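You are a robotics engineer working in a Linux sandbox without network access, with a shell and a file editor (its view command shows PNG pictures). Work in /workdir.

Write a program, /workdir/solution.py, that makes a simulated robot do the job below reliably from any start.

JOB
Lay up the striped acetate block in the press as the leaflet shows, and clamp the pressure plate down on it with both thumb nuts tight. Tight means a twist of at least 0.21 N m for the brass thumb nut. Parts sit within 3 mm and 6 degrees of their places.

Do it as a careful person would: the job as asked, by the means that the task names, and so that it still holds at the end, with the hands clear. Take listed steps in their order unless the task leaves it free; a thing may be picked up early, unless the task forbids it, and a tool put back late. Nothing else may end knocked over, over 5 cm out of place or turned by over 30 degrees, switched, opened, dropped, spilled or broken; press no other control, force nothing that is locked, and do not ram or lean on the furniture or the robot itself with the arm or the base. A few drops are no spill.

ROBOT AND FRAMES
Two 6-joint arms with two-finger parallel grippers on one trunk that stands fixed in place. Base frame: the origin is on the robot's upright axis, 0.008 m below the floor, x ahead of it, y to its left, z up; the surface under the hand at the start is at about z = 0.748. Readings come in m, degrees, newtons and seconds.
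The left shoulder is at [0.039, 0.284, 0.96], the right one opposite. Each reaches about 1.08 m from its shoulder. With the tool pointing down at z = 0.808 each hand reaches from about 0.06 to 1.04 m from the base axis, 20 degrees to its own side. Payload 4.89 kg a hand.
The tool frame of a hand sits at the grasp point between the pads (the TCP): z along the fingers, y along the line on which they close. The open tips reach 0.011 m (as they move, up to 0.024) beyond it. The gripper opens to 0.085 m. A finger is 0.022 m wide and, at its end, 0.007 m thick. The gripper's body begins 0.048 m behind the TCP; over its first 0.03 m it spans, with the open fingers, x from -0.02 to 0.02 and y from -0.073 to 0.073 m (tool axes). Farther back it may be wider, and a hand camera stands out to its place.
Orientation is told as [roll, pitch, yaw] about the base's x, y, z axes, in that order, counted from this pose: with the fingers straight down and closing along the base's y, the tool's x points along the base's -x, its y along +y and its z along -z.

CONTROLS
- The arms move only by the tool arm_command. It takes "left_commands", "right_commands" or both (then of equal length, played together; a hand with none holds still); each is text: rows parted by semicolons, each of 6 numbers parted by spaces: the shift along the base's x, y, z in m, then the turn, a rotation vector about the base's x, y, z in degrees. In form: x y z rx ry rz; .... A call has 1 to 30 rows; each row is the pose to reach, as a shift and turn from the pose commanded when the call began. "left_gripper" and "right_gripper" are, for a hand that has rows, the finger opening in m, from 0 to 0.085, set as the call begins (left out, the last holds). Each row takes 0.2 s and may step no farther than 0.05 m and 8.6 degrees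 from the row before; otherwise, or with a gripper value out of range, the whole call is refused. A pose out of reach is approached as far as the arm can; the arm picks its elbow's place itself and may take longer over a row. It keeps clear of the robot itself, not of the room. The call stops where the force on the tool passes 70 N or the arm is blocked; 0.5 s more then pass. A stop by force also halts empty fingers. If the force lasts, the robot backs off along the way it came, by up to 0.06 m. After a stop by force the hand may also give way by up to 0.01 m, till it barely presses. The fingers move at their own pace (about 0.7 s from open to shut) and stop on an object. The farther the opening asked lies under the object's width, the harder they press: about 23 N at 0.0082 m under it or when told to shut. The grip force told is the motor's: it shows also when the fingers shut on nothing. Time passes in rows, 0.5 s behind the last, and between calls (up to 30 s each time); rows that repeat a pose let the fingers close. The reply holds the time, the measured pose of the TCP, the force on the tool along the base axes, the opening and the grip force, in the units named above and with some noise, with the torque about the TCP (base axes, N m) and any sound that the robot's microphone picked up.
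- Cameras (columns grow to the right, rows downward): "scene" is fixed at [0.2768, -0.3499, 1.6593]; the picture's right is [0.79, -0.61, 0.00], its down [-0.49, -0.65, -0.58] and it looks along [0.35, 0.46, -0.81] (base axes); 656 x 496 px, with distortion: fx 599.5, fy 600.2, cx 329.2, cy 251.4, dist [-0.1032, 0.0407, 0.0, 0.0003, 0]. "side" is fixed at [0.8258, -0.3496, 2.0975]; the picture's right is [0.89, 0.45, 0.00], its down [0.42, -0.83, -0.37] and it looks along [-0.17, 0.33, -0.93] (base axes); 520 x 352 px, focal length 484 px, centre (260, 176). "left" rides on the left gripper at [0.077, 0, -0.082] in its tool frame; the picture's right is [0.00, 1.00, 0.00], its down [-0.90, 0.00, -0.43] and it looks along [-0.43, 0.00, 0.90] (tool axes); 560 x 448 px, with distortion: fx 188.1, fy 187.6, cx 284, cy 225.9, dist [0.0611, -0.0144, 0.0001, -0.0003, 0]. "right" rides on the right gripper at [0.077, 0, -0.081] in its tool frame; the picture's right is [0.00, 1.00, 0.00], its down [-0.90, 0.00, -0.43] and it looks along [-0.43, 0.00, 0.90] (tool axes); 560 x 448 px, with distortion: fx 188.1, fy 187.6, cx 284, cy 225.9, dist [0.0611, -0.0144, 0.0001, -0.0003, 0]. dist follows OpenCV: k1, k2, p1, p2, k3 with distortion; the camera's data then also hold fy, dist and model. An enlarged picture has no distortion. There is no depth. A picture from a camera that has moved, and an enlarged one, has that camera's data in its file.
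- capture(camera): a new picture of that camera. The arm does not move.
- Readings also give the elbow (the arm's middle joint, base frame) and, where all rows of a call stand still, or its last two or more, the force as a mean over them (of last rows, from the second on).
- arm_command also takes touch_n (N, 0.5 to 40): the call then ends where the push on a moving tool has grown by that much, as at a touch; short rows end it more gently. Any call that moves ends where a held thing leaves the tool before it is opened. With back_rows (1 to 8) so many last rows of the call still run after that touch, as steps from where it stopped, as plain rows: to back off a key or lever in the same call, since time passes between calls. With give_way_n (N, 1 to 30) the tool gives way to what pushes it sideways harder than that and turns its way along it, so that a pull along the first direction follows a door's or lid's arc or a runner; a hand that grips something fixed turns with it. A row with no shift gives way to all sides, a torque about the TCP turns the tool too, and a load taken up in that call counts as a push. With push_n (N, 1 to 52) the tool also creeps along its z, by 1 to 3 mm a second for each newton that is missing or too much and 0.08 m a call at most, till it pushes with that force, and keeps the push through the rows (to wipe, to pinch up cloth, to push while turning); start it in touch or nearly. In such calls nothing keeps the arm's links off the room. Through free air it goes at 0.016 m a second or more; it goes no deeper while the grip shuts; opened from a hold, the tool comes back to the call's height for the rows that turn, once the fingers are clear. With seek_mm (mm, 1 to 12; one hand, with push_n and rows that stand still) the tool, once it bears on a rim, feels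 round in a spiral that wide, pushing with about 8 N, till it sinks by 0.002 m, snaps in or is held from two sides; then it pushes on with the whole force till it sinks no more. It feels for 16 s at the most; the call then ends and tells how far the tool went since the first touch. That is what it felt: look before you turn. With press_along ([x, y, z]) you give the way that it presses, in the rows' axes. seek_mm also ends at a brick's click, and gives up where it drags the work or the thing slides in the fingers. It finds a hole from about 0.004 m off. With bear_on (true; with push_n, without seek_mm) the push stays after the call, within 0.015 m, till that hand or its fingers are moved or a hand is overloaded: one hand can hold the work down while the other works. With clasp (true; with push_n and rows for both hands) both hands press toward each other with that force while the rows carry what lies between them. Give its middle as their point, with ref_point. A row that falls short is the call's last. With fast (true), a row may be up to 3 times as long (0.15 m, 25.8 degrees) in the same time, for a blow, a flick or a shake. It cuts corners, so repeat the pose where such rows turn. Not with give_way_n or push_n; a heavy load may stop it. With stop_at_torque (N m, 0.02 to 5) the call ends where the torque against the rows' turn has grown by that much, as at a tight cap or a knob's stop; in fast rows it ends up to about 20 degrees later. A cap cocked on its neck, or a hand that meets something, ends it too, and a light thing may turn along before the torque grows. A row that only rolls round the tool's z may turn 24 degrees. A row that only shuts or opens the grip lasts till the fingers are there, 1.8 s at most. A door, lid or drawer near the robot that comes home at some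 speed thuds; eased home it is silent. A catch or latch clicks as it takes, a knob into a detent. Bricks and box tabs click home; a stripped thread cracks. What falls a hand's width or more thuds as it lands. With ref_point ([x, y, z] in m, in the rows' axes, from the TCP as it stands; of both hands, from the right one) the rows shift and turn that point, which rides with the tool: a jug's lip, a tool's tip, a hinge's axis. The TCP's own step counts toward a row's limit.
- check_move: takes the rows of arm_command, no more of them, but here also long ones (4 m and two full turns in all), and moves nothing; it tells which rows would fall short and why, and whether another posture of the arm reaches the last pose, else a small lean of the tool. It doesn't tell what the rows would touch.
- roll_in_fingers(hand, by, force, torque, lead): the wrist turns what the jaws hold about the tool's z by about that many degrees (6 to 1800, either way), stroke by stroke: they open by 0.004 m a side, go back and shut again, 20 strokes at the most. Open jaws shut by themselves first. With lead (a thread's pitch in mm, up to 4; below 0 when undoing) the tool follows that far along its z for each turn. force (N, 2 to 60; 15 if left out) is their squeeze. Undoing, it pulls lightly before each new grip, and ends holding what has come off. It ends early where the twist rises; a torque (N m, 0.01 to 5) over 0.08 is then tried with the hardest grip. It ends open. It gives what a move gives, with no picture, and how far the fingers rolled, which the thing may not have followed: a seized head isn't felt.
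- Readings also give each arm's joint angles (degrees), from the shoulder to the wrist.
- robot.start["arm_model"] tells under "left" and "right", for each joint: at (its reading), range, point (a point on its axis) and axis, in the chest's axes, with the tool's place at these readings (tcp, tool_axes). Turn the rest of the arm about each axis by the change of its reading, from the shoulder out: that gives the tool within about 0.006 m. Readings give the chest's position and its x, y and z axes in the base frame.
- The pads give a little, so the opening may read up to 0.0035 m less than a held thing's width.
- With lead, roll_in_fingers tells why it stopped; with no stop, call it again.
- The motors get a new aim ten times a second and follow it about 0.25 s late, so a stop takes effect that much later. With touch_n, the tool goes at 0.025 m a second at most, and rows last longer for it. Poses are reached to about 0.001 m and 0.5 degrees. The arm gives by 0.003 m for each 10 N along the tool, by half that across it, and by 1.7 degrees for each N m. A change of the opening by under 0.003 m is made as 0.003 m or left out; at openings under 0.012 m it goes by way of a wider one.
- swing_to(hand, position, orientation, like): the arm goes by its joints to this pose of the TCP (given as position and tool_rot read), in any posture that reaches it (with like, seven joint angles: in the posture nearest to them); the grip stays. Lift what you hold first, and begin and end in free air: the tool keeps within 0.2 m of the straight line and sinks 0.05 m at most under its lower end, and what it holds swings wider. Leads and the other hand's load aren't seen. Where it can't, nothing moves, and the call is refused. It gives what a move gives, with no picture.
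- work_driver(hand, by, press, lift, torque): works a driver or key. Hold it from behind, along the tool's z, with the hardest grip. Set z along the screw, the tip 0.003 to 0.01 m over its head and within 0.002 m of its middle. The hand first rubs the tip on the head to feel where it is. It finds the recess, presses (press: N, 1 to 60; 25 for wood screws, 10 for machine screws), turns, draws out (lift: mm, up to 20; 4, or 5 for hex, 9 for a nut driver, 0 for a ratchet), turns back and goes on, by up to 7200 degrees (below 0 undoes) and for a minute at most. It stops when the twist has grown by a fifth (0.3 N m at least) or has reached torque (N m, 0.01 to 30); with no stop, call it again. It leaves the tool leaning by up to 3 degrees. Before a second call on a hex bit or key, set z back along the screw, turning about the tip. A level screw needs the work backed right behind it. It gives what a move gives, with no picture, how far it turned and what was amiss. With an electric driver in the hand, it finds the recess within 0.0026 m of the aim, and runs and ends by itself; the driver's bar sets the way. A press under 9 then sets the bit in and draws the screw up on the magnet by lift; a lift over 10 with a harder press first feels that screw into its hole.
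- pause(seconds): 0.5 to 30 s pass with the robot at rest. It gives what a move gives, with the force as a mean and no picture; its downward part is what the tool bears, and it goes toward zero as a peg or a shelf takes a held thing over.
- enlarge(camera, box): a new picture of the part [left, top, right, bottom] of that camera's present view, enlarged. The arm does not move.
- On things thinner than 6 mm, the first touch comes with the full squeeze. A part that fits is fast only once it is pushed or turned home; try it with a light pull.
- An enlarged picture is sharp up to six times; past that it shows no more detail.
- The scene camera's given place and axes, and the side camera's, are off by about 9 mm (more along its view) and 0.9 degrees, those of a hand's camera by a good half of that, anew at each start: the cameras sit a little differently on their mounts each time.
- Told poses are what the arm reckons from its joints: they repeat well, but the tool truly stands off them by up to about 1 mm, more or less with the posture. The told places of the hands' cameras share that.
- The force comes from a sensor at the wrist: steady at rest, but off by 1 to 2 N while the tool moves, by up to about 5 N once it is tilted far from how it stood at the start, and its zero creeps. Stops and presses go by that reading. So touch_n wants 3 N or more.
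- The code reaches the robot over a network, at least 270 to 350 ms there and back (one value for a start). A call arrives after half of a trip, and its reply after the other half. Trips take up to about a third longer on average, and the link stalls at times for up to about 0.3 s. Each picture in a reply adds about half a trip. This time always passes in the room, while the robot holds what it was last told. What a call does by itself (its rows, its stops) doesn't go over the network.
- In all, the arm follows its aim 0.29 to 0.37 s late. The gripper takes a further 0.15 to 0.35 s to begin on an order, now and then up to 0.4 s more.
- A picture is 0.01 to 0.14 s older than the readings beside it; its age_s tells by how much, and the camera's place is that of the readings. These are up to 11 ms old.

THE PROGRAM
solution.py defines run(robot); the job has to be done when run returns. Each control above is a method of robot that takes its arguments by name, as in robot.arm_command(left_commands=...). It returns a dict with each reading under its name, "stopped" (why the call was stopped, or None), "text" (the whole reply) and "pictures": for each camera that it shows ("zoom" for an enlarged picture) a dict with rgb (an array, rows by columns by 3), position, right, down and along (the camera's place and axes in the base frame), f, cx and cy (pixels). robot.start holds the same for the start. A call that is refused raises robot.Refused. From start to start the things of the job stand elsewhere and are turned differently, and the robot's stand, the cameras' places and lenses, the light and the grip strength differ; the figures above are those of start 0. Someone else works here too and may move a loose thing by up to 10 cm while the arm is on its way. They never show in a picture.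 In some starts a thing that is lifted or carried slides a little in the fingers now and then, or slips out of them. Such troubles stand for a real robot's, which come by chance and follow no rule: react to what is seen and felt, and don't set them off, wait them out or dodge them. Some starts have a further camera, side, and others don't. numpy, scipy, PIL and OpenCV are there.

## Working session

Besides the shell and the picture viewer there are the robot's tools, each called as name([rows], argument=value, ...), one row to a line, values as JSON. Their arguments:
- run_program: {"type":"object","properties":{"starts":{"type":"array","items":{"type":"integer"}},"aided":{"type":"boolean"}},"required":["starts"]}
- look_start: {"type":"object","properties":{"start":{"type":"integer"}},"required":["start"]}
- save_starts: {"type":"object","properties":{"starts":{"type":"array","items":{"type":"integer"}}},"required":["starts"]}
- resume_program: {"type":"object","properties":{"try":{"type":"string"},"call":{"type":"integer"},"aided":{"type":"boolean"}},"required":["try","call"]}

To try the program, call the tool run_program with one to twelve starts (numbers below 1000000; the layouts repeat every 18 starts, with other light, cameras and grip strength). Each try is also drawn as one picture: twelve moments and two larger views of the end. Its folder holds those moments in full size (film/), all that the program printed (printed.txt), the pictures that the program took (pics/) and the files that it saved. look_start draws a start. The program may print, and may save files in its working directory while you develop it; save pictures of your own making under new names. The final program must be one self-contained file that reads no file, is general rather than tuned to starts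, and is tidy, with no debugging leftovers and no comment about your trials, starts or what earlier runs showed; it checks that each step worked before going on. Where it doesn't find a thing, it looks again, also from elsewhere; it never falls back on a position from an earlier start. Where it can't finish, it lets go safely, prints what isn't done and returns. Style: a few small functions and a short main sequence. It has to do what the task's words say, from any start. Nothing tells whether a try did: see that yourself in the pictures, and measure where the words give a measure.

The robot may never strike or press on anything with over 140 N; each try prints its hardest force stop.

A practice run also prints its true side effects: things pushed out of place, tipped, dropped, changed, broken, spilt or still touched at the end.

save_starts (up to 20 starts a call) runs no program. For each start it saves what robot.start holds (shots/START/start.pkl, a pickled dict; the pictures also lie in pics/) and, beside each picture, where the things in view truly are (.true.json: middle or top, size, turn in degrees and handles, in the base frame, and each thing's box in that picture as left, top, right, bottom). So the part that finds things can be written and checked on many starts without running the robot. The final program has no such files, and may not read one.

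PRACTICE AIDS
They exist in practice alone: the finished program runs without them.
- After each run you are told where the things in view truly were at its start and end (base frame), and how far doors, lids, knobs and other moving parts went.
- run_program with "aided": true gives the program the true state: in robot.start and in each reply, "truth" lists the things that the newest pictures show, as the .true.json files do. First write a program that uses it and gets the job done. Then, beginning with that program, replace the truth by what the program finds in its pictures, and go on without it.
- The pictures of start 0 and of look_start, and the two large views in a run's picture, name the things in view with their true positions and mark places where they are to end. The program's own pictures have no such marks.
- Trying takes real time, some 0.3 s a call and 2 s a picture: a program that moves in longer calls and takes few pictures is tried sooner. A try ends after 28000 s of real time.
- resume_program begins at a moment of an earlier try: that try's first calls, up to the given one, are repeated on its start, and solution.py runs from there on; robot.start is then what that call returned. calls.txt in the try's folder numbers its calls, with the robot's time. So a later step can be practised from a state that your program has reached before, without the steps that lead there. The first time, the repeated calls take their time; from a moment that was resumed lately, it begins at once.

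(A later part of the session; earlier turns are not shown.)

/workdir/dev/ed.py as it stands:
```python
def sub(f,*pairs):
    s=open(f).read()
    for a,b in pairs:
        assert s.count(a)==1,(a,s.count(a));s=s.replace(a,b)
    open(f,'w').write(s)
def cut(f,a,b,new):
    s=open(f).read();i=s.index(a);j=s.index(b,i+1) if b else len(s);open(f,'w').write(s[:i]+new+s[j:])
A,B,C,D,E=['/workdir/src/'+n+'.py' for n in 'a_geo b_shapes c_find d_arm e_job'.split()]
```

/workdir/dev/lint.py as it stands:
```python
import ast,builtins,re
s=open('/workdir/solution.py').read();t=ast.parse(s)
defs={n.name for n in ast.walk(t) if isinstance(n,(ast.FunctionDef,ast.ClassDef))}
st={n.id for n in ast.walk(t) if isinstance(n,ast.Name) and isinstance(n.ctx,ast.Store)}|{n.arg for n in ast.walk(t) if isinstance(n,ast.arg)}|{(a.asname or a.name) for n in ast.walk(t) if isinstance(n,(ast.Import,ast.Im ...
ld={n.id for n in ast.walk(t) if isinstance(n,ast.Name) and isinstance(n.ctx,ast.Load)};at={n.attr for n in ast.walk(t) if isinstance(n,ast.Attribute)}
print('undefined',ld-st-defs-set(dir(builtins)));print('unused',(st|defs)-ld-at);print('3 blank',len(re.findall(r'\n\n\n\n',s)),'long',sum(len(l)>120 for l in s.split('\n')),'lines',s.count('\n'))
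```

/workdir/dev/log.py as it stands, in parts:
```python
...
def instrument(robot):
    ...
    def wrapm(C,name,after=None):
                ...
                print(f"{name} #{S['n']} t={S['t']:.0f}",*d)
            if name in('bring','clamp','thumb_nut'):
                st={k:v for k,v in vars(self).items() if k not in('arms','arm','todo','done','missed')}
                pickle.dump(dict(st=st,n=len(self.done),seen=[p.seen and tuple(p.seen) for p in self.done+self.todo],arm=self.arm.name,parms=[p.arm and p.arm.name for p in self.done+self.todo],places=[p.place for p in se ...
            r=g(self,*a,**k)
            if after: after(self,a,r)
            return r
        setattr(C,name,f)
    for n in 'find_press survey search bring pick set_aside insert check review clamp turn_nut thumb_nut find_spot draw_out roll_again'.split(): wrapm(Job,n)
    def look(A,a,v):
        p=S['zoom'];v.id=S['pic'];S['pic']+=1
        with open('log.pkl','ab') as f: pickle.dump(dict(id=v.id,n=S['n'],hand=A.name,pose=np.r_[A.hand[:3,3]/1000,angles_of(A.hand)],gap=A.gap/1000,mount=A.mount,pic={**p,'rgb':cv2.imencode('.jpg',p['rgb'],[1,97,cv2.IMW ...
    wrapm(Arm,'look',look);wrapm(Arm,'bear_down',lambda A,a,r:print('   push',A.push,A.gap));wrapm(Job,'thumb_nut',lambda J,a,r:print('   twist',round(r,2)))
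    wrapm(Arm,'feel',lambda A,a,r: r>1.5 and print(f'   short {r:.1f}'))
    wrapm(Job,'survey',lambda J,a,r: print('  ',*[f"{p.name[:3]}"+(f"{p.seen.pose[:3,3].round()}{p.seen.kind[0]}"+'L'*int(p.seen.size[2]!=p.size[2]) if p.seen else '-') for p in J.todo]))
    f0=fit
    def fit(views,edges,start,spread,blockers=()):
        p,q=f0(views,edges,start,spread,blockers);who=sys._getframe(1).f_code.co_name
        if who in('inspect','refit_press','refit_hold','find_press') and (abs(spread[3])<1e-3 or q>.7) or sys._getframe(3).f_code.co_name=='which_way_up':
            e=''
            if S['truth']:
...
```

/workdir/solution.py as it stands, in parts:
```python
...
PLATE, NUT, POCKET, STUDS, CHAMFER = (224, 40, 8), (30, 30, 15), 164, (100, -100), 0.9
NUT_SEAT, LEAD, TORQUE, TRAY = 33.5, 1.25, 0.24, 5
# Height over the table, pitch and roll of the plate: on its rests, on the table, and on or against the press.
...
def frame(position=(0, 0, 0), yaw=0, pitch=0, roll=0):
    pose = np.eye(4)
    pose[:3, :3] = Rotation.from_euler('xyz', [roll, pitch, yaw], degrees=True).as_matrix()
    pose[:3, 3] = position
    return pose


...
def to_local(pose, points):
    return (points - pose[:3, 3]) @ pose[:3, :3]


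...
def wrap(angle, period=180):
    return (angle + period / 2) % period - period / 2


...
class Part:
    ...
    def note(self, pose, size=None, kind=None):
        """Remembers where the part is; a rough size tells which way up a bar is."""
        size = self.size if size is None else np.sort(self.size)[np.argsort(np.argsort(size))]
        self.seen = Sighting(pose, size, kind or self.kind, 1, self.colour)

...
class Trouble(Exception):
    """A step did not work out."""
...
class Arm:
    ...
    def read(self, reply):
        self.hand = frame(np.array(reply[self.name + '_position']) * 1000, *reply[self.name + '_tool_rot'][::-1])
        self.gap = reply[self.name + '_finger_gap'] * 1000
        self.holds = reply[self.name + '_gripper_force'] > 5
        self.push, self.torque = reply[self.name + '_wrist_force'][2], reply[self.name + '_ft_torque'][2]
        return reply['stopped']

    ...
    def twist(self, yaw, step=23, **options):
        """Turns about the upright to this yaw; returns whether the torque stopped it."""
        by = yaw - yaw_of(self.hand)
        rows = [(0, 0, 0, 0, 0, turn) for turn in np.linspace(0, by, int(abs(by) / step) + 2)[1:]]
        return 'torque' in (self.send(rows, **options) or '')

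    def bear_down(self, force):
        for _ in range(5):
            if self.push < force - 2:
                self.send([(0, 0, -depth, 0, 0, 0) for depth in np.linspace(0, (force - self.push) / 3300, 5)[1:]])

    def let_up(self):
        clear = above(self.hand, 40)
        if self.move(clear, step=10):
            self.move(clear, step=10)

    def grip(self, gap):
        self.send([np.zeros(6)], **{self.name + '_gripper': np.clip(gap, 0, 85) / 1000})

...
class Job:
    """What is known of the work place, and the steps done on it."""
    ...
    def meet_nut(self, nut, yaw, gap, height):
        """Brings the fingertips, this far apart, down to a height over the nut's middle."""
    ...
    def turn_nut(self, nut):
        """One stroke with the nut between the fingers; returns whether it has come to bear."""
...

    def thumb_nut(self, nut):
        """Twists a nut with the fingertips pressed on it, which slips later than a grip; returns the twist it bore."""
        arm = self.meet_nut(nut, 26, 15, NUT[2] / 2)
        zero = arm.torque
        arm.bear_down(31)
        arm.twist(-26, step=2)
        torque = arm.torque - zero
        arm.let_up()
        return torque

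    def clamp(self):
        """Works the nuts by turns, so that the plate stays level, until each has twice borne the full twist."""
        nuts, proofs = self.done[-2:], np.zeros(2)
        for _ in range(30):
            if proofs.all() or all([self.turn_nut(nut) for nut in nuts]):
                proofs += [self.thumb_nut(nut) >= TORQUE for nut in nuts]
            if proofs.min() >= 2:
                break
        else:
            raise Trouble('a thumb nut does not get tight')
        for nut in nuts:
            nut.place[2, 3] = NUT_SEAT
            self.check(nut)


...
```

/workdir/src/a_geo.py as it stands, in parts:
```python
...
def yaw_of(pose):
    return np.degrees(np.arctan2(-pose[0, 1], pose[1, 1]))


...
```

```bash
cd /workdir; ls runs/041_start204 | head; sed -n '600,640p' runs/041_start204/calls.txt | cut -c1-200
```

```text
calls.txt
film
film.png
pics
printed.txt
solution.py
600 1252.1 s arm_command
601 1255.4 s arm_command
602 1258.0 s arm_command
603 1259.3 s arm_command
604 1261.2 s arm_command
605 1263.5 s arm_command
606 1265.0 s arm_command
607 1266.6 s arm_command
608 1269.9 s arm_command
609 1271.7 s arm_command
610 1273.4 s arm_command
611 1274.6 s arm_command
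612 1276.5 s arm_command
613 1278.4 s arm_command
614 1280.4 s arm_command
615 1282.3 s arm_command
616 1284.1 s arm_command
617 1290.6 s arm_command
618 1292.7 s arm_command
619 1295.9 s arm_command
620 1297.7 s arm_command
621 1298.9 s arm_command
622 1300.7 s arm_command
623 1302.7 s arm_command
624 1304.5 s arm_command
625 1306.4 s arm_command
626 1312.6 s arm_command
627 1314.7 s arm_command
628 1318.0 s arm_command
629 1319.7 s arm_command
630 1322.1 s arm_command
631 1323.4 s arm_command
632 1325.3 s arm_command
633 1327.3 s arm_command
634 1328.5 s arm_command
635 1330.2 s arm_command
636 1333.5 s arm_command
637 1334.8 s arm_command
638 1336.1 s arm_command
639 1338.0 s arm_command
640 1340.3 s arm_command
```

View /workdir/runs/041_start204/film.png

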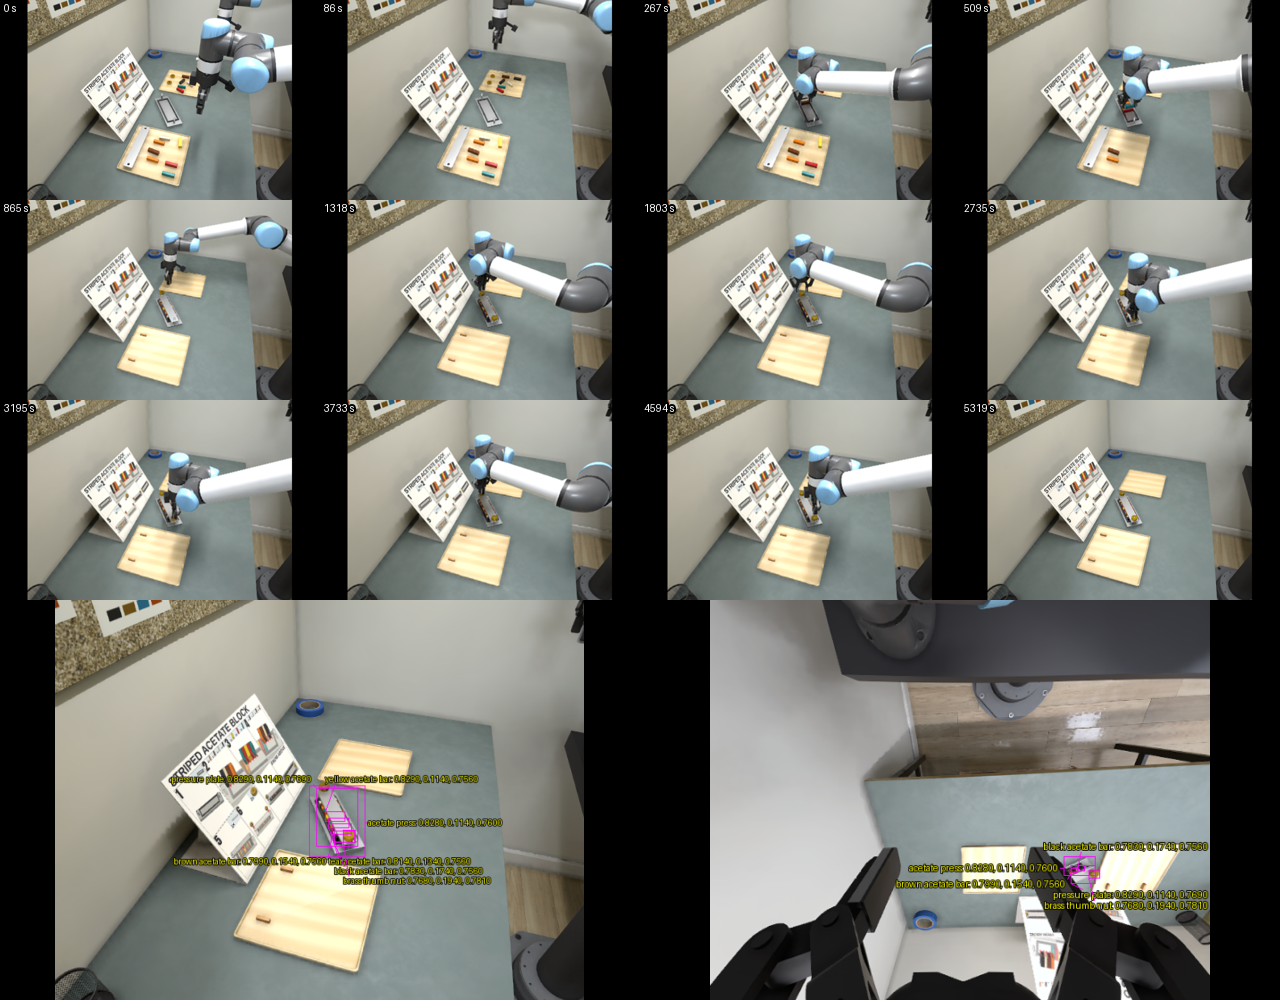

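```bash
cd /workdir && cat dev/mk.py; for s in 200 201 202 203 204 205; do python - $s <<'EOF'
import sys
L=[l.split() for l in open(f'runs/041_start{sys.argv[1]}/calls.txt') if l[0].isdigit()]
t=[float(l[1]) for l in L];last=[i for i,l in enumerate(L[:700]) if l[3]=='enlarge']
d=[round(b-a,1) for a,b in zip(t,t[1:])]
print(sys.argv[1],'enlarges',[L[i][0] for i in last[-6:]],'long',[(L[i+1][0],x) for i,x in enumerate(d) if 450<i<720 and x>5.6])
if sys.argv[1]=='204': print(' '.join(f'{L[i+1][0]}:{x}' for i,x in enumerate(d) if 590<i<670))
EOF
done; ls -l --time-style=full-iso runs/041_start*/printed.txt | cut -c30-100
```

```text
# usage: mk.py [state.pkl] < body ; builds an instrumented solution whose run is the body
import sys,glob
s=''.join(open(f).read() for f in sorted(glob.glob('/workdir/src/*.py')))+open('/workdir/dev/log.py').read()
b=sys.stdin.read()
s+='def _run(robot):\n'+(f"    job=restore(robot,{open(sys.argv[1],'rb').read()!r})\n" if sys.argv[1:] else '')+''.join('    '+l+'\n' for l in b.split('\n'))
open('/workdir/solution.py','w').write(s)
200 enlarges ['362', '368', '370', '377', '620', '623'] long [('529', 6.3), ('540', 6.1), ('567', 7.0), ('576', 6.2), ('587', 7.4), ('596', 6.4), ('606', 6.2), ('616', 7.0)]
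201 enlarges ['378', '384', '386', '393', '652', '655'] long [('545', 6.4), ('554', 7.8), ('580', 6.2), ('590', 6.8), ('617', 7.7), ('627', 6.2), ('638', 6.5), ('648', 6.1)]
202 enlarges ['373', '379', '381', '388', '644', '647'] long [('539', 6.3), ('549', 6.4), ('575', 6.2), ('584', 6.2), ('610', 6.3), ('620', 6.2), ('630', 6.6), ('640', 6.2)]
203 enlarges ['444', '450', '452', '459', '644', '647'] long [('609', 6.4), ('619', 6.4), ('629', 6.1), ('640', 6.1)]
204 enlarges ['436', '446', '451', '457', '459', '466'] long [('617', 6.5), ('626', 6.2), ('653', 6.5), ('664', 6.4), ('690', 6.4), ('699', 6.2)]
593:2.0 594:3.4 595:3.4 596:1.3 597:1.9 598:1.7 599:3.6 600:1.8 601:3.3 602:2.6 603:1.3 604:1.9 605:2.3 606:1.5 607:1.6 608:3.3 609:1.8 610:1.7 611:1.2 612:1.9 613:1.9 614:2.0 615:1.9 616:1.8 617:6.5 618:2.1 619:3.2 620:1.8 621:1.2 622:1.8 623:2.0 624:1.8 625:1.9 626:6.2 627:2.1 628:3.3 629:1.7 630:2.4 631:1.3 632:1.9 633:2.0 634:1.2 635:1.7 636:3.3 637:1.3 638:1.3 639:1.9 640:2.3 641:1.2 642:1.7 643:3.5 644:1.8 645:1.9 646:1.2 647:2.2 648:1.8 649:1.9 650:1.8 651:1.9 652:1.9 653:6.5 654:2.7 655:3.3 656:1.7 657:1.3 658:1.9 659:1.8 660:1.9 661:2.6 662:1.8 663:2.0 664:6.4 665:2.8 666:3.4 667:1.7 668:2.5 669:1.3 670:1.9 671:1.9
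205 enlarges ['373', '375', '380', '387', '607', '610'] long [('537', 6.4), ('547', 7.4), ('572', 7.4), ('583', 6.4), ('592', 6.2), ('603', 6.4)]
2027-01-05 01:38:02.311857918 +0000 runs/041_start200/printed.txt
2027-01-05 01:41:21.151866304 +0000 runs/041_start201/printed.txt
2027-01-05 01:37:51.555857464 +0000 runs/041_start202/printed.txt
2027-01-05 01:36:14.407853366 +0000 runs/041_start203/printed.txt
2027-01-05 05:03:28.908377833 +0000 runs/041_start204/printed.txt
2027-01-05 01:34:54.139849981 +0000 runs/041_start205/printed.txt
```

```bash
cd /workdir && cp solution.py final_041.py && cat > dev/pre204.txt <<'EOF'
robot.start['pictures']={h:robot.capture(camera=h)['pictures'][h] for h in('left','right')}
job=Job(robot);arm=job.arm=min(job.arms,key=lambda a:a.hand[2,3]);h=arm.name
T=robot.capture(camera='scene')['truth'];P=[t for t in T if t['name']=='acetate press'][0]
true=frame(np.array(P['centre'])*1000-13*Z,wrap(P['yaw']));print('RES',h,'belief-true',to_local(true,arm.hand[:3,3])-100*X,[t['name'] for t in T if 'nut' in t['name']])
job.press=true.copy();job.press[:2,3]=(arm.hand[:3,3]-100*true[:3,0])[:2];job.table=true[2,3]-14
job.done,job.todo=job.todo,[]
for nut in job.done[-2:]:
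    nut.arm=arm;nut.place[2,3]=34;nut.note(job.press@nut.place)
def yaw():
    return [round(t['yaw']) for t in robot.capture(camera=h)['truth'] if 'nut' in t['name']]
def rd(nut,z):
    r=robot.pause(seconds=.5);arm.read(r)
    return f"[T{100*(arm.torque-z):.0f} F{np.round(r[h+'_wrist_force']).astype(int)} g{arm.gap:.0f}/{r[h+'_gripper_force']:.0f} d{(arm.hand-nut.seen.pose)[:2,3]}]"
def th(k,gap=15,F=31,step=2,y0=26,y1=-26):
    nut=job.done[-2+k];job.meet_nut(nut,y0,gap,7.5);z=arm.torque;arm.bear_down(F);o=f'z{z:.2f} {arm.push:.0f}N g{arm.gap:.0f}'
    arm.twist(y1,step);o+=f' T{100*(arm.torque-z):.0f} '+rd(nut,z)
    arm.let_up();print('RES top',k,gap,F,step,o,f'z{arm.torque:.2f}',yaw() if k else '')
def sd(k,g=0,step=2,y0=26,y1=-26):
    nut=job.done[-2+k];job.meet_nut(nut,y0,40,-3);z=arm.torque;arm.grip(g)
    arm.twist(y1,step);o=f'z{z:.2f} T{100*(arm.torque-z):.0f} '+rd(nut,z)
    arm.grip(40);print('RES side',k,g,step,o,f'z{arm.torque:.2f}',yaw() if k else '')
EOF
(cat dev/pre204.txt; cat <<'EOF'
print('RES',yaw())
for i in range(6): th(i%2)
for i in range(2): sd(i%2)
for i in range(2): th(i%2,F=26)
for i in range(2): th(i%2,F=37)
EOF
) | python dev/mk.py && python -c "import solution"
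```

```text
(no output)
```

resume_program(try="041_start204", call=608, aided=true)

```text
start 204: the program ran to its end; ended at 1571 s after 137 calls; force stops 0; side effects: none; picture: runs/042_start204/film.png
truly, at the start (base frame, m): acetate press middle [0.828, 0.115, 0.76], turned 127.0 degrees; black acetate bar middle [0.734, -0.235, 0.747], turned -90.0 degrees; cream acetate bar middle [0.781, 0.302, 0.747], turned 98.0 degrees; brown acetate bar middle [0.814, -0.233, 0.747], turned -86.0 degrees; orange acetate bar middle [0.793, 0.423, 0.747], turned -89.0 degrees; teal acetate bar middle [0.711, 0.465, 0.747], turned -87.0 degrees; red acetate bar middle [0.81, -0.076, 0.747], turned -115.0 degrees; yellow acetate bar middle [0.708, 0.3, 0.747], turned -165.0 degrees; red acetate bar middle [0.713, 0.419, 0.747], turned -87.0 degrees; teal acetate bar middle [0.81, -0.113, 0.747], turned -86.0 degrees; orange acetate bar middle [0.797, 0.331, 0.747], turned -89.0 degrees; brown acetate bar middle [0.804, 0.384, 0.747], turned 85.0 degrees; cream acetate bar middle [0.768, -0.155, 0.747], turned 53.0 degrees; black acetate bar middle [0.822, -0.17, 0.747], turned -18.0 degrees; pressure plate middle [0.88, 0.381, 0.752], turned -87.0 degrees; brass thumb nut middle [0.896, -0.13, 0.746], turned -88.0 degrees
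truly, at the end (base frame, m): acetate press middle [0.828, 0.114, 0.76], turned 127.0 degrees; black acetate bar middle [0.873, 0.054, 0.756], turned 127.0 degrees; brown acetate bar middle [0.859, 0.074, 0.756], turned -53.0 degrees; orange acetate bar middle [0.806, 0.143, 0.756], turned -53.0 degrees; teal acetate bar middle [0.813, 0.134, 0.756], turned -53.0 degrees; red acetate bar middle [0.82, 0.125, 0.756], turned 127.0 degrees; yellow acetate bar middle [0.829, 0.114, 0.756], turned 127.0 degrees; red acetate bar middle [0.837, 0.102, 0.756], turned -53.0 degrees; teal acetate bar middle [0.844, 0.093, 0.756], turned -53.0 degrees; brown acetate bar middle [0.799, 0.154, 0.756], turned -53.0 degrees; cream acetate bar middle [0.792, 0.163, 0.756], turned -53.0 degrees; black acetate bar middle [0.784, 0.174, 0.756], turned -53.0 degrees; pressure plate middle [0.829, 0.114, 0.769], turned -53.0 degrees; brass thumb nut middle [0.768, 0.194, 0.781], turned -166.0 degrees; brass thumb nut middle [0.888, 0.035, 0.781], turned 36.0 degrees; plate tray middle [0.795, 0.377, 0.741], turned -87.0 degrees
```

```bash
cd /workdir && cut -c1-200 $(ls -d runs/* | tail -1)/out.txt | tail -40
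```

```text
RES left belief-true [-0.5 -0.1 94.6] ['brass thumb nut']
RES [-152]
   push 30.0 15.299999999999999
RES top 0 15 31 2 z-0.02 30N g15 T21 [T8 F[-2  0 30] g15/1 d[ 0.4 -1.8]] z-0.01 
   push 29.8 15.6
RES top 1 15 31 2 z0.00 30N g16 T14 [T6 F[ 2 -4 28] g16/2 d[ 2.2 -2. ]] z-0.02 [-162, 42]
   push 29.9 15.299999999999999
RES top 0 15 31 2 z0.01 30N g15 T12 [T8 F[-1 -2 28] g15/2 d[ 0.7 -1.3]] z-0.01 
   push 29.5 15.299999999999999
RES top 1 15 31 2 z0.00 30N g15 T11 [T13 F[ 1 -4 28] g16/3 d[ 2.4 -1.3]] z-0.03 [-164, 41]
   push 30.4 15.6
RES top 0 15 31 2 z0.01 30N g16 T16 [T13 F[ 0 -2 30] g16/2 d[ 1.2 -1.5]] z-0.01 
   push 29.8 15.299999999999999
RES top 1 15 31 2 z-0.01 30N g15 T20 [T14 F[-1 -2 29] g15/2 d[ 2.6 -2.4]] z-0.02 [-164, 40]
   #79 l {'gripper': 0.0} [888.1  34.9 800.3   0.   -0.4  25.8] F [-1.6, 2.3, 3.3] T 0.02 gap 29.9 39.5 
RES side 0 0 2 z0.01 T19 [T8 F[0 1 2] g30/40 d[0.4 0.5]] z0.00 
   #87 l {'gripper': 0.0} [767.3 194.4 800.1   0.2   0.   26.3] F [-1.7, 3.8, 2.6] T 0.03 gap 29.6 39.6 
RES side 1 0 2 z-0.01 T24 [T5 F[-1  1  2] g30/40 d[0.2 0.2]] z0.01 [-165, 36]
   push 24.5 15.0
RES top 0 15 26 2 z0.01 24N g15 T22 [T14 F[-1  0 24] g15/1 d[-0.1 -1. ]] z-0.02 
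   push 26.1 15.0
RES top 1 15 26 2 z0.01 26N g15 T13 [T9 F[-1 -2 25] g15/1 d[ 1.8 -1.6]] z-0.03 [-165, 36]
   push 35.5 15.0
RES top 0 15 37 2 z0.00 36N g15 T14 [T5 F[ 2 -3 35] g16/2 d[ 2.1 -2.7]] z-0.02 
   push 35.0 15.299999999999999
RES top 1 15 37 2 z0.01 35N g15 T15 [T15 F[-1 -4 34] g16/3 d[ 2.6 -2.6]] z-0.04 [-166, 36]
END real 885
```

```bash
cd /workdir && cat >> dev/pre204.txt <<'EOF'
def pr(k,lim,top=True,step=2):
    nut=job.done[-2+k];job.meet_nut(nut,26,*((15,7.5) if top else (40,-3)));z=arm.torque
    arm.bear_down(31) if top else arm.grip(0)
    s=arm.twist(-26,step,stop_at_torque=lim);o=f'{s} after {26-yaw_of(arm.hand):.0f} T{100*(arm.torque-z):.0f} {arm.push:.0f}N {yaw()}'
    if s:
        if top: arm.bear_down(31)
        arm.twist(-26,4);o+=f' T{100*(arm.torque-z):.0f} {arm.push:.0f}N'
    arm.let_up() if top else arm.grip(40)
    print('RES','top' if top else 'side',k,lim,step,o,yaw())
EOF
(cat dev/pre204.txt; cat <<'EOF'
print('RES',yaw())
for i in range(6): pr(i%2,.24)
for i in range(2): pr(i%2,.28)
for i in range(2): pr(i%2,.33)
for i in range(2): pr(i%2,.27,False)
for i in range(2): pr(i%2,.33,False)
EOF
) | python dev/mk.py && python -c "import solution"
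```

```text
(no output)
```

resume_program(try="041_start204", call=608, aided=true)

```text
start 204: the program ran to its end; ended at 1635 s after 174 calls; force stops 0; side effects: none; picture: runs/043_start204/film.png
truly, at the start (base frame, m): acetate press middle [0.828, 0.115, 0.76], turned 127.0 degrees; black acetate bar middle [0.734, -0.235, 0.747], turned -90.0 degrees; cream acetate bar middle [0.781, 0.302, 0.747], turned 98.0 degrees; brown acetate bar middle [0.814, -0.233, 0.747], turned -86.0 degrees; orange acetate bar middle [0.793, 0.423, 0.747], turned -89.0 degrees; teal acetate bar middle [0.711, 0.465, 0.747], turned -87.0 degrees; red acetate bar middle [0.81, -0.076, 0.747], turned -115.0 degrees; yellow acetate bar middle [0.708, 0.3, 0.747], turned -165.0 degrees; red acetate bar middle [0.713, 0.419, 0.747], turned -87.0 degrees; teal acetate bar middle [0.81, -0.113, 0.747], turned -86.0 degrees; orange acetate bar middle [0.797, 0.331, 0.747], turned -89.0 degrees; brown acetate bar middle [0.804, 0.384, 0.747], turned 85.0 degrees; cream acetate bar middle [0.768, -0.155, 0.747], turned 53.0 degrees; black acetate bar middle [0.822, -0.17, 0.747], turned -18.0 degrees; pressure plate middle [0.88, 0.381, 0.752], turned -87.0 degrees; brass thumb nut middle [0.896, -0.13, 0.746], turned -88.0 degrees
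truly, at the end (base frame, m): acetate press middle [0.828, 0.114, 0.76], turned 127.0 degrees; yellow acetate bar middle [0.829, 0.114, 0.756], turned 127.0 degrees; brown acetate bar middle [0.799, 0.154, 0.756], turned -53.0 degrees; black acetate bar middle [0.784, 0.174, 0.756], turned -53.0 degrees; pressure plate middle [0.829, 0.114, 0.769], turned -53.0 degrees; brass thumb nut middle [0.768, 0.194, 0.781], turned -168.0 degrees; brass thumb nut middle [0.888, 0.035, 0.781], turned 39.0 degrees; plate tray middle [0.795, 0.377, 0.741], turned -87.0 degrees; acetate leaflet middle [1.057, 0.172, 0.866], turned -88.0 degrees; nut tray middle [0.812, -0.173, 0.739], turned -88.0 degrees
```

```bash
cd /workdir && grep "RES\|END\|Error" $(ls -d runs/* | tail -1)/out.txt | cut -c1-200 | tail -40; grep -m2 torque $(ls -d runs/* | tail -1)/out.txt
```

```text
RES left belief-true [-0.5 -0.1 94.6] ['brass thumb nut', 'brass thumb nut', 'nut tray']
RES [-152, 68, -88]
RES top 0 0.24 2 False after 51 T18 28N [-151] [-151]
RES top 1 0.24 2 True after 17 T0 6N [-161] T16 28N [-165, 44, -88]
RES top 0 0.24 2 False after 52 T10 29N [-165, 44] [-165]
RES top 1 0.24 2 False after 52 T14 28N [-165, 44, -88] [-165, 44, -88]
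RES top 0 0.24 2 False after 52 T10 28N [-165, 44] [-165]
RES top 1 0.24 2 True after 3 T1 5N [-165] T28 29N [-166, 44, -88]
RES top 0 0.28 2 False after 52 T12 28N [-166, 43] [-166]
RES top 1 0.28 2 False after 52 T10 28N [-167, 43, -88] [-167, 43, -88]
RES top 0 0.33 2 False after 52 T14 28N [-167, 43] [-167]
RES top 1 0.33 2 False after 52 T12 28N [-167, 43, -88] [-167, 43, -88]
RES side 0 0.27 2 True after 13 T-23 1N [-167] T29 1N [-167, 39]
RES side 1 0.27 2 True after 7 T-24 2N [-167] T22 2N [-167, 39, -88]
RES side 0 0.33 2 True after 1 T-22 2N [-167] T21 2N [-167, 39]
RES side 1 0.33 2 True after 10 T-28 2N [-167] T26 2N [-168, 39, -88]
END real 1233
   #25 l {'_torque': 0.24} [769.1 193.2 812.6   0.   -0.1   8.7] F [-2.0, 0.3, 5.5] T 0.01 gap 15.0 0.1 stopped in row 10 (left hand): the torque grew by the amount asked; th
   #77 l {'_torque': 0.24} [768.8 192.8 812.7   0.1   0.2  23.3] F [-2.0, 0.1, 5.4] T 0.02 gap 15.0 0.3 stopped in row 3 (left hand): the torque grew by the amount asked; the
```

```bash
cd /workdir && sed -i "s/o=f'z{z:.2f} T{100\*(arm.torque-z):.0f} '+rd(nut,z)/o=f'z{z:.2f} T{100*(arm.torque-z):.0f} at {yaw_of(arm.hand):.1f}'/" dev/pre204.txt && (cat dev/pre204.txt; cat <<'EOF'
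print('RES',yaw())
for step in (8,4,15,22):
    for i in range(4): sd(i%2,0,step,30,-30)
for i in range(4): sd(i%2,25,8,30,-30)
EOF
) | python dev/mk.py && python -c "import solution"
```

```text
(no output)
```

resume_program(try="041_start204", call=608, aided=true)

```text
start 204: the program ran to its end; ended at 1565 s after 154 calls; force stops 0; side effects: none; picture: runs/044_start204/film.png
truly, at the start (base frame, m): acetate press middle [0.828, 0.115, 0.76], turned 127.0 degrees; black acetate bar middle [0.734, -0.235, 0.747], turned -90.0 degrees; cream acetate bar middle [0.781, 0.302, 0.747], turned 98.0 degrees; brown acetate bar middle [0.814, -0.233, 0.747], turned -86.0 degrees; orange acetate bar middle [0.793, 0.423, 0.747], turned -89.0 degrees; teal acetate bar middle [0.711, 0.465, 0.747], turned -87.0 degrees; red acetate bar middle [0.81, -0.076, 0.747], turned -115.0 degrees; yellow acetate bar middle [0.708, 0.3, 0.747], turned -165.0 degrees; red acetate bar middle [0.713, 0.419, 0.747], turned -87.0 degrees; teal acetate bar middle [0.81, -0.113, 0.747], turned -86.0 degrees; orange acetate bar middle [0.797, 0.331, 0.747], turned -89.0 degrees; brown acetate bar middle [0.804, 0.384, 0.747], turned 85.0 degrees; cream acetate bar middle [0.768, -0.155, 0.747], turned 53.0 degrees; black acetate bar middle [0.822, -0.17, 0.747], turned -18.0 degrees; pressure plate middle [0.88, 0.381, 0.752], turned -87.0 degrees; brass thumb nut middle [0.896, -0.13, 0.746], turned -88.0 degrees
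truly, at the end (base frame, m): acetate press middle [0.828, 0.114, 0.76], turned 127.0 degrees; black acetate bar middle [0.873, 0.054, 0.756], turned 127.0 degrees; cream acetate bar middle [0.866, 0.064, 0.756], turned -53.0 degrees; brown acetate bar middle [0.859, 0.074, 0.756], turned -53.0 degrees; yellow acetate bar middle [0.829, 0.113, 0.756], turned 127.0 degrees; black acetate bar middle [0.783, 0.174, 0.756], turned -53.0 degrees; pressure plate middle [0.829, 0.114, 0.769], turned -53.0 degrees; brass thumb nut middle [0.768, 0.194, 0.781], turned -158.0 degrees; brass thumb nut middle [0.888, 0.034, 0.781], turned 17.0 degrees; plate tray middle [0.795, 0.377, 0.741], turned -87.0 degrees; acetate leaflet middle [1.057, 0.172, 0.866], turned -88.0 degrees; nut tray middle [0.812, -0.173, 0.739], turned -88.0 degrees
```

```bash
cd /workdir && grep "RES\|END\|Error" $(ls -d runs/* | tail -1)/out.txt | cut -c1-200 | tail -40; grep gripper $(ls -d runs/* | tail -1)/out.txt | tail -2
```

```text
RES left belief-true [-0.5 -0.1 94.6] ['brass thumb nut', 'brass thumb nut', 'nut tray']
RES [-152, 68, -88]
RES side 0 0 8 z0.01 T33 at -29.5 z-0.01 
RES side 1 0 8 z0.00 T26 at -29.5 z-0.01 [-155, 21, -88]
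RES side 0 0 8 z0.00 T41 at -29.1 z-0.01 
RES side 1 0 8 z0.01 T27 at -29.7 z0.00 [-155, 20, -88]
RES side 0 0 4 z0.00 T34 at -29.6 z-0.01 
RES side 1 0 4 z0.01 T29 at -29.5 z0.01 [-156, 20, -88]
RES side 0 0 4 z0.01 T41 at -29.6 z0.01 
RES side 1 0 4 z0.00 T32 at -29.2 z-0.01 [-156, 19, -88]
RES side 0 0 15 z0.00 T41 at -29.2 z0.00 
RES side 1 0 15 z0.00 T31 at -29.3 z0.00 [-157, 19, -88]
RES side 0 0 15 z0.02 T34 at -29.5 z-0.01 
RES side 1 0 15 z0.01 T32 at -29.4 z0.00 [-157, 18, -88]
RES side 0 0 22 z0.02 T36 at -29.1 z-0.02 
RES side 1 0 22 z0.01 T29 at -29.6 z0.01 [-157, 18, -88]
RES side 0 0 22 z0.01 T37 at -29.1 z-0.01 
RES side 1 0 22 z0.02 T32 at -29.1 z-0.01 [-157, 17, -88]
RES side 0 25 8 z0.02 T20 at -29.9 z-0.01 
RES side 1 25 8 z0.02 T17 at -29.5 z-0.01 [-157, 17, -88]
RES side 0 25 8 z0.02 T18 at -29.8 z0.00 
RES side 1 25 8 z0.02 T18 at -29.9 z0.01 [-158, 17, -88]
END real 508
   #144 l {'gripper': 0.025} [887.7  34.4 800.4  -0.2   0.   30.3] F [-0.2, 1.0, 2.0] T 0.03 gap 29.9 26.6 
   #151 l {'gripper': 0.025} [767.4 194.4 800.5  -0.4   0.   30.4] F [0.5, 0.8, 1.8] T 0.01 gap 29.6 23.5 
```

```bash
cd /workdir && grep -ci "crack\|strip" runs/044_start204/out.txt; cat > /tmp/e.py <<'EOF'
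exec(open('/workdir/dev/ed.py').read())
sub(A,("33.5, 1.25, 0.24, 5","33.5, 1.25, 0.23, 5"))
cut(E,"    def thumb_nut","        for nut in nuts:\n            nut.place",
'''    def run_down(self, nuts):
        for _ in range(16):
            if all([self.turn_nut(nut) for nut in nuts]):
                return
        raise Trouble('a thumb nut does not run down its stud')

    def wring_nut(self, nut):
        """Twists a nut in the hardest grip, till the fingers slip; returns the twist it bore."""
        arm = self.meet_nut(nut, 30, 40, -3)
        zero = arm.torque
        arm.grip(0)
        arm.twist(-30, step=9)
        torque = arm.torque - zero
        arm.grip(40)
        return torque

    def thumb_nut(self, nut):
        """Twists a nut with the fingertips pressed on it, which outdoes a weak grip; returns the twist it bore."""
        arm = self.meet_nut(nut, 26, 15, NUT[2] / 2)
        zero = arm.torque
        arm.bear_down(31)
        arm.twist(-26, step=2)
        torque = arm.torque - zero
        arm.let_up()
        return torque

    def clamp(self):
        """Works the nuts by turns, so that the plate stays level, until each has twice borne the full twist."""
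        nuts, twists = self.done[-2:], [(0, 0)]
        while np.greater_equal(twists, TORQUE).sum(0).min() < 2:
            if len(twists) > 6:
                raise Trouble('a thumb nut has not shown the full twist')
            if min(twists[-1]) < 0.1:
                self.run_down(nuts)
            twists.append([max(self.wring_nut(nut), self.thumb_nut(nut)) for nut in nuts])
''')
sub('/workdir/dev/log.py',
("turn_nut thumb_nut find_spot","turn_nut wring_nut thumb_nut find_spot"),
("wrapm(Job,'thumb_nut',lambda J,a,r:print('   twist',round(r,2)))","wrapm(Job,'thumb_nut',lambda J,a,r:print('   twist',round(r,2)));wrapm(Job,'wring_nut',lambda J,a,r:print('   twist',f'0w{r*100:.0f}'))"))
EOF
python /tmp/e.py && cat src/*.py > solution.py && python dev/lint.py && sed -n '/def clamp/,$p' solution.py && cat src/*.py dev/log.py > solution.py && python -c "import solution"
```

```text
0
undefined {'refusal', 'trouble'}
unused {'__init__', 'run', '_'}
3 blank 0 long 0 lines 923
    def clamp(self):
        """Works the nuts by turns, so that the plate stays level, until each has twice borne the full twist."""
        nuts, twists = self.done[-2:], [(0, 0)]
        while np.greater_equal(twists, TORQUE).sum(0).min() < 2:
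            if len(twists) > 6:
                raise Trouble('a thumb nut has not shown the full twist')
            if min(twists[-1]) < 0.1:
                self.run_down(nuts)
            twists.append([max(self.wring_nut(nut), self.thumb_nut(nut)) for nut in nuts])
        for nut in nuts:
            nut.place[2, 3] = NUT_SEAT
            self.check(nut)


def run(robot):
    job = Job(robot)
    try:
        for arm in job.arms[::-1]:
            arm.calibrate()
        job.find_press()
        job.find_spot()
        job.survey(job.beside_press(), [], strewn=False)
        job.assemble()
        if not attempt(job.clamp):
            job.review()
            job.clamp()
        print('The block is laid up and clamped.')
    except Trouble as trouble:
        print(f'Stopped, as {trouble}. Not done:', *(f'{part.name},' for part in job.todo), 'clamping.')
        attempt(job.put_down)
    attempt(job.travel, job.arm, job.arm.park)
```

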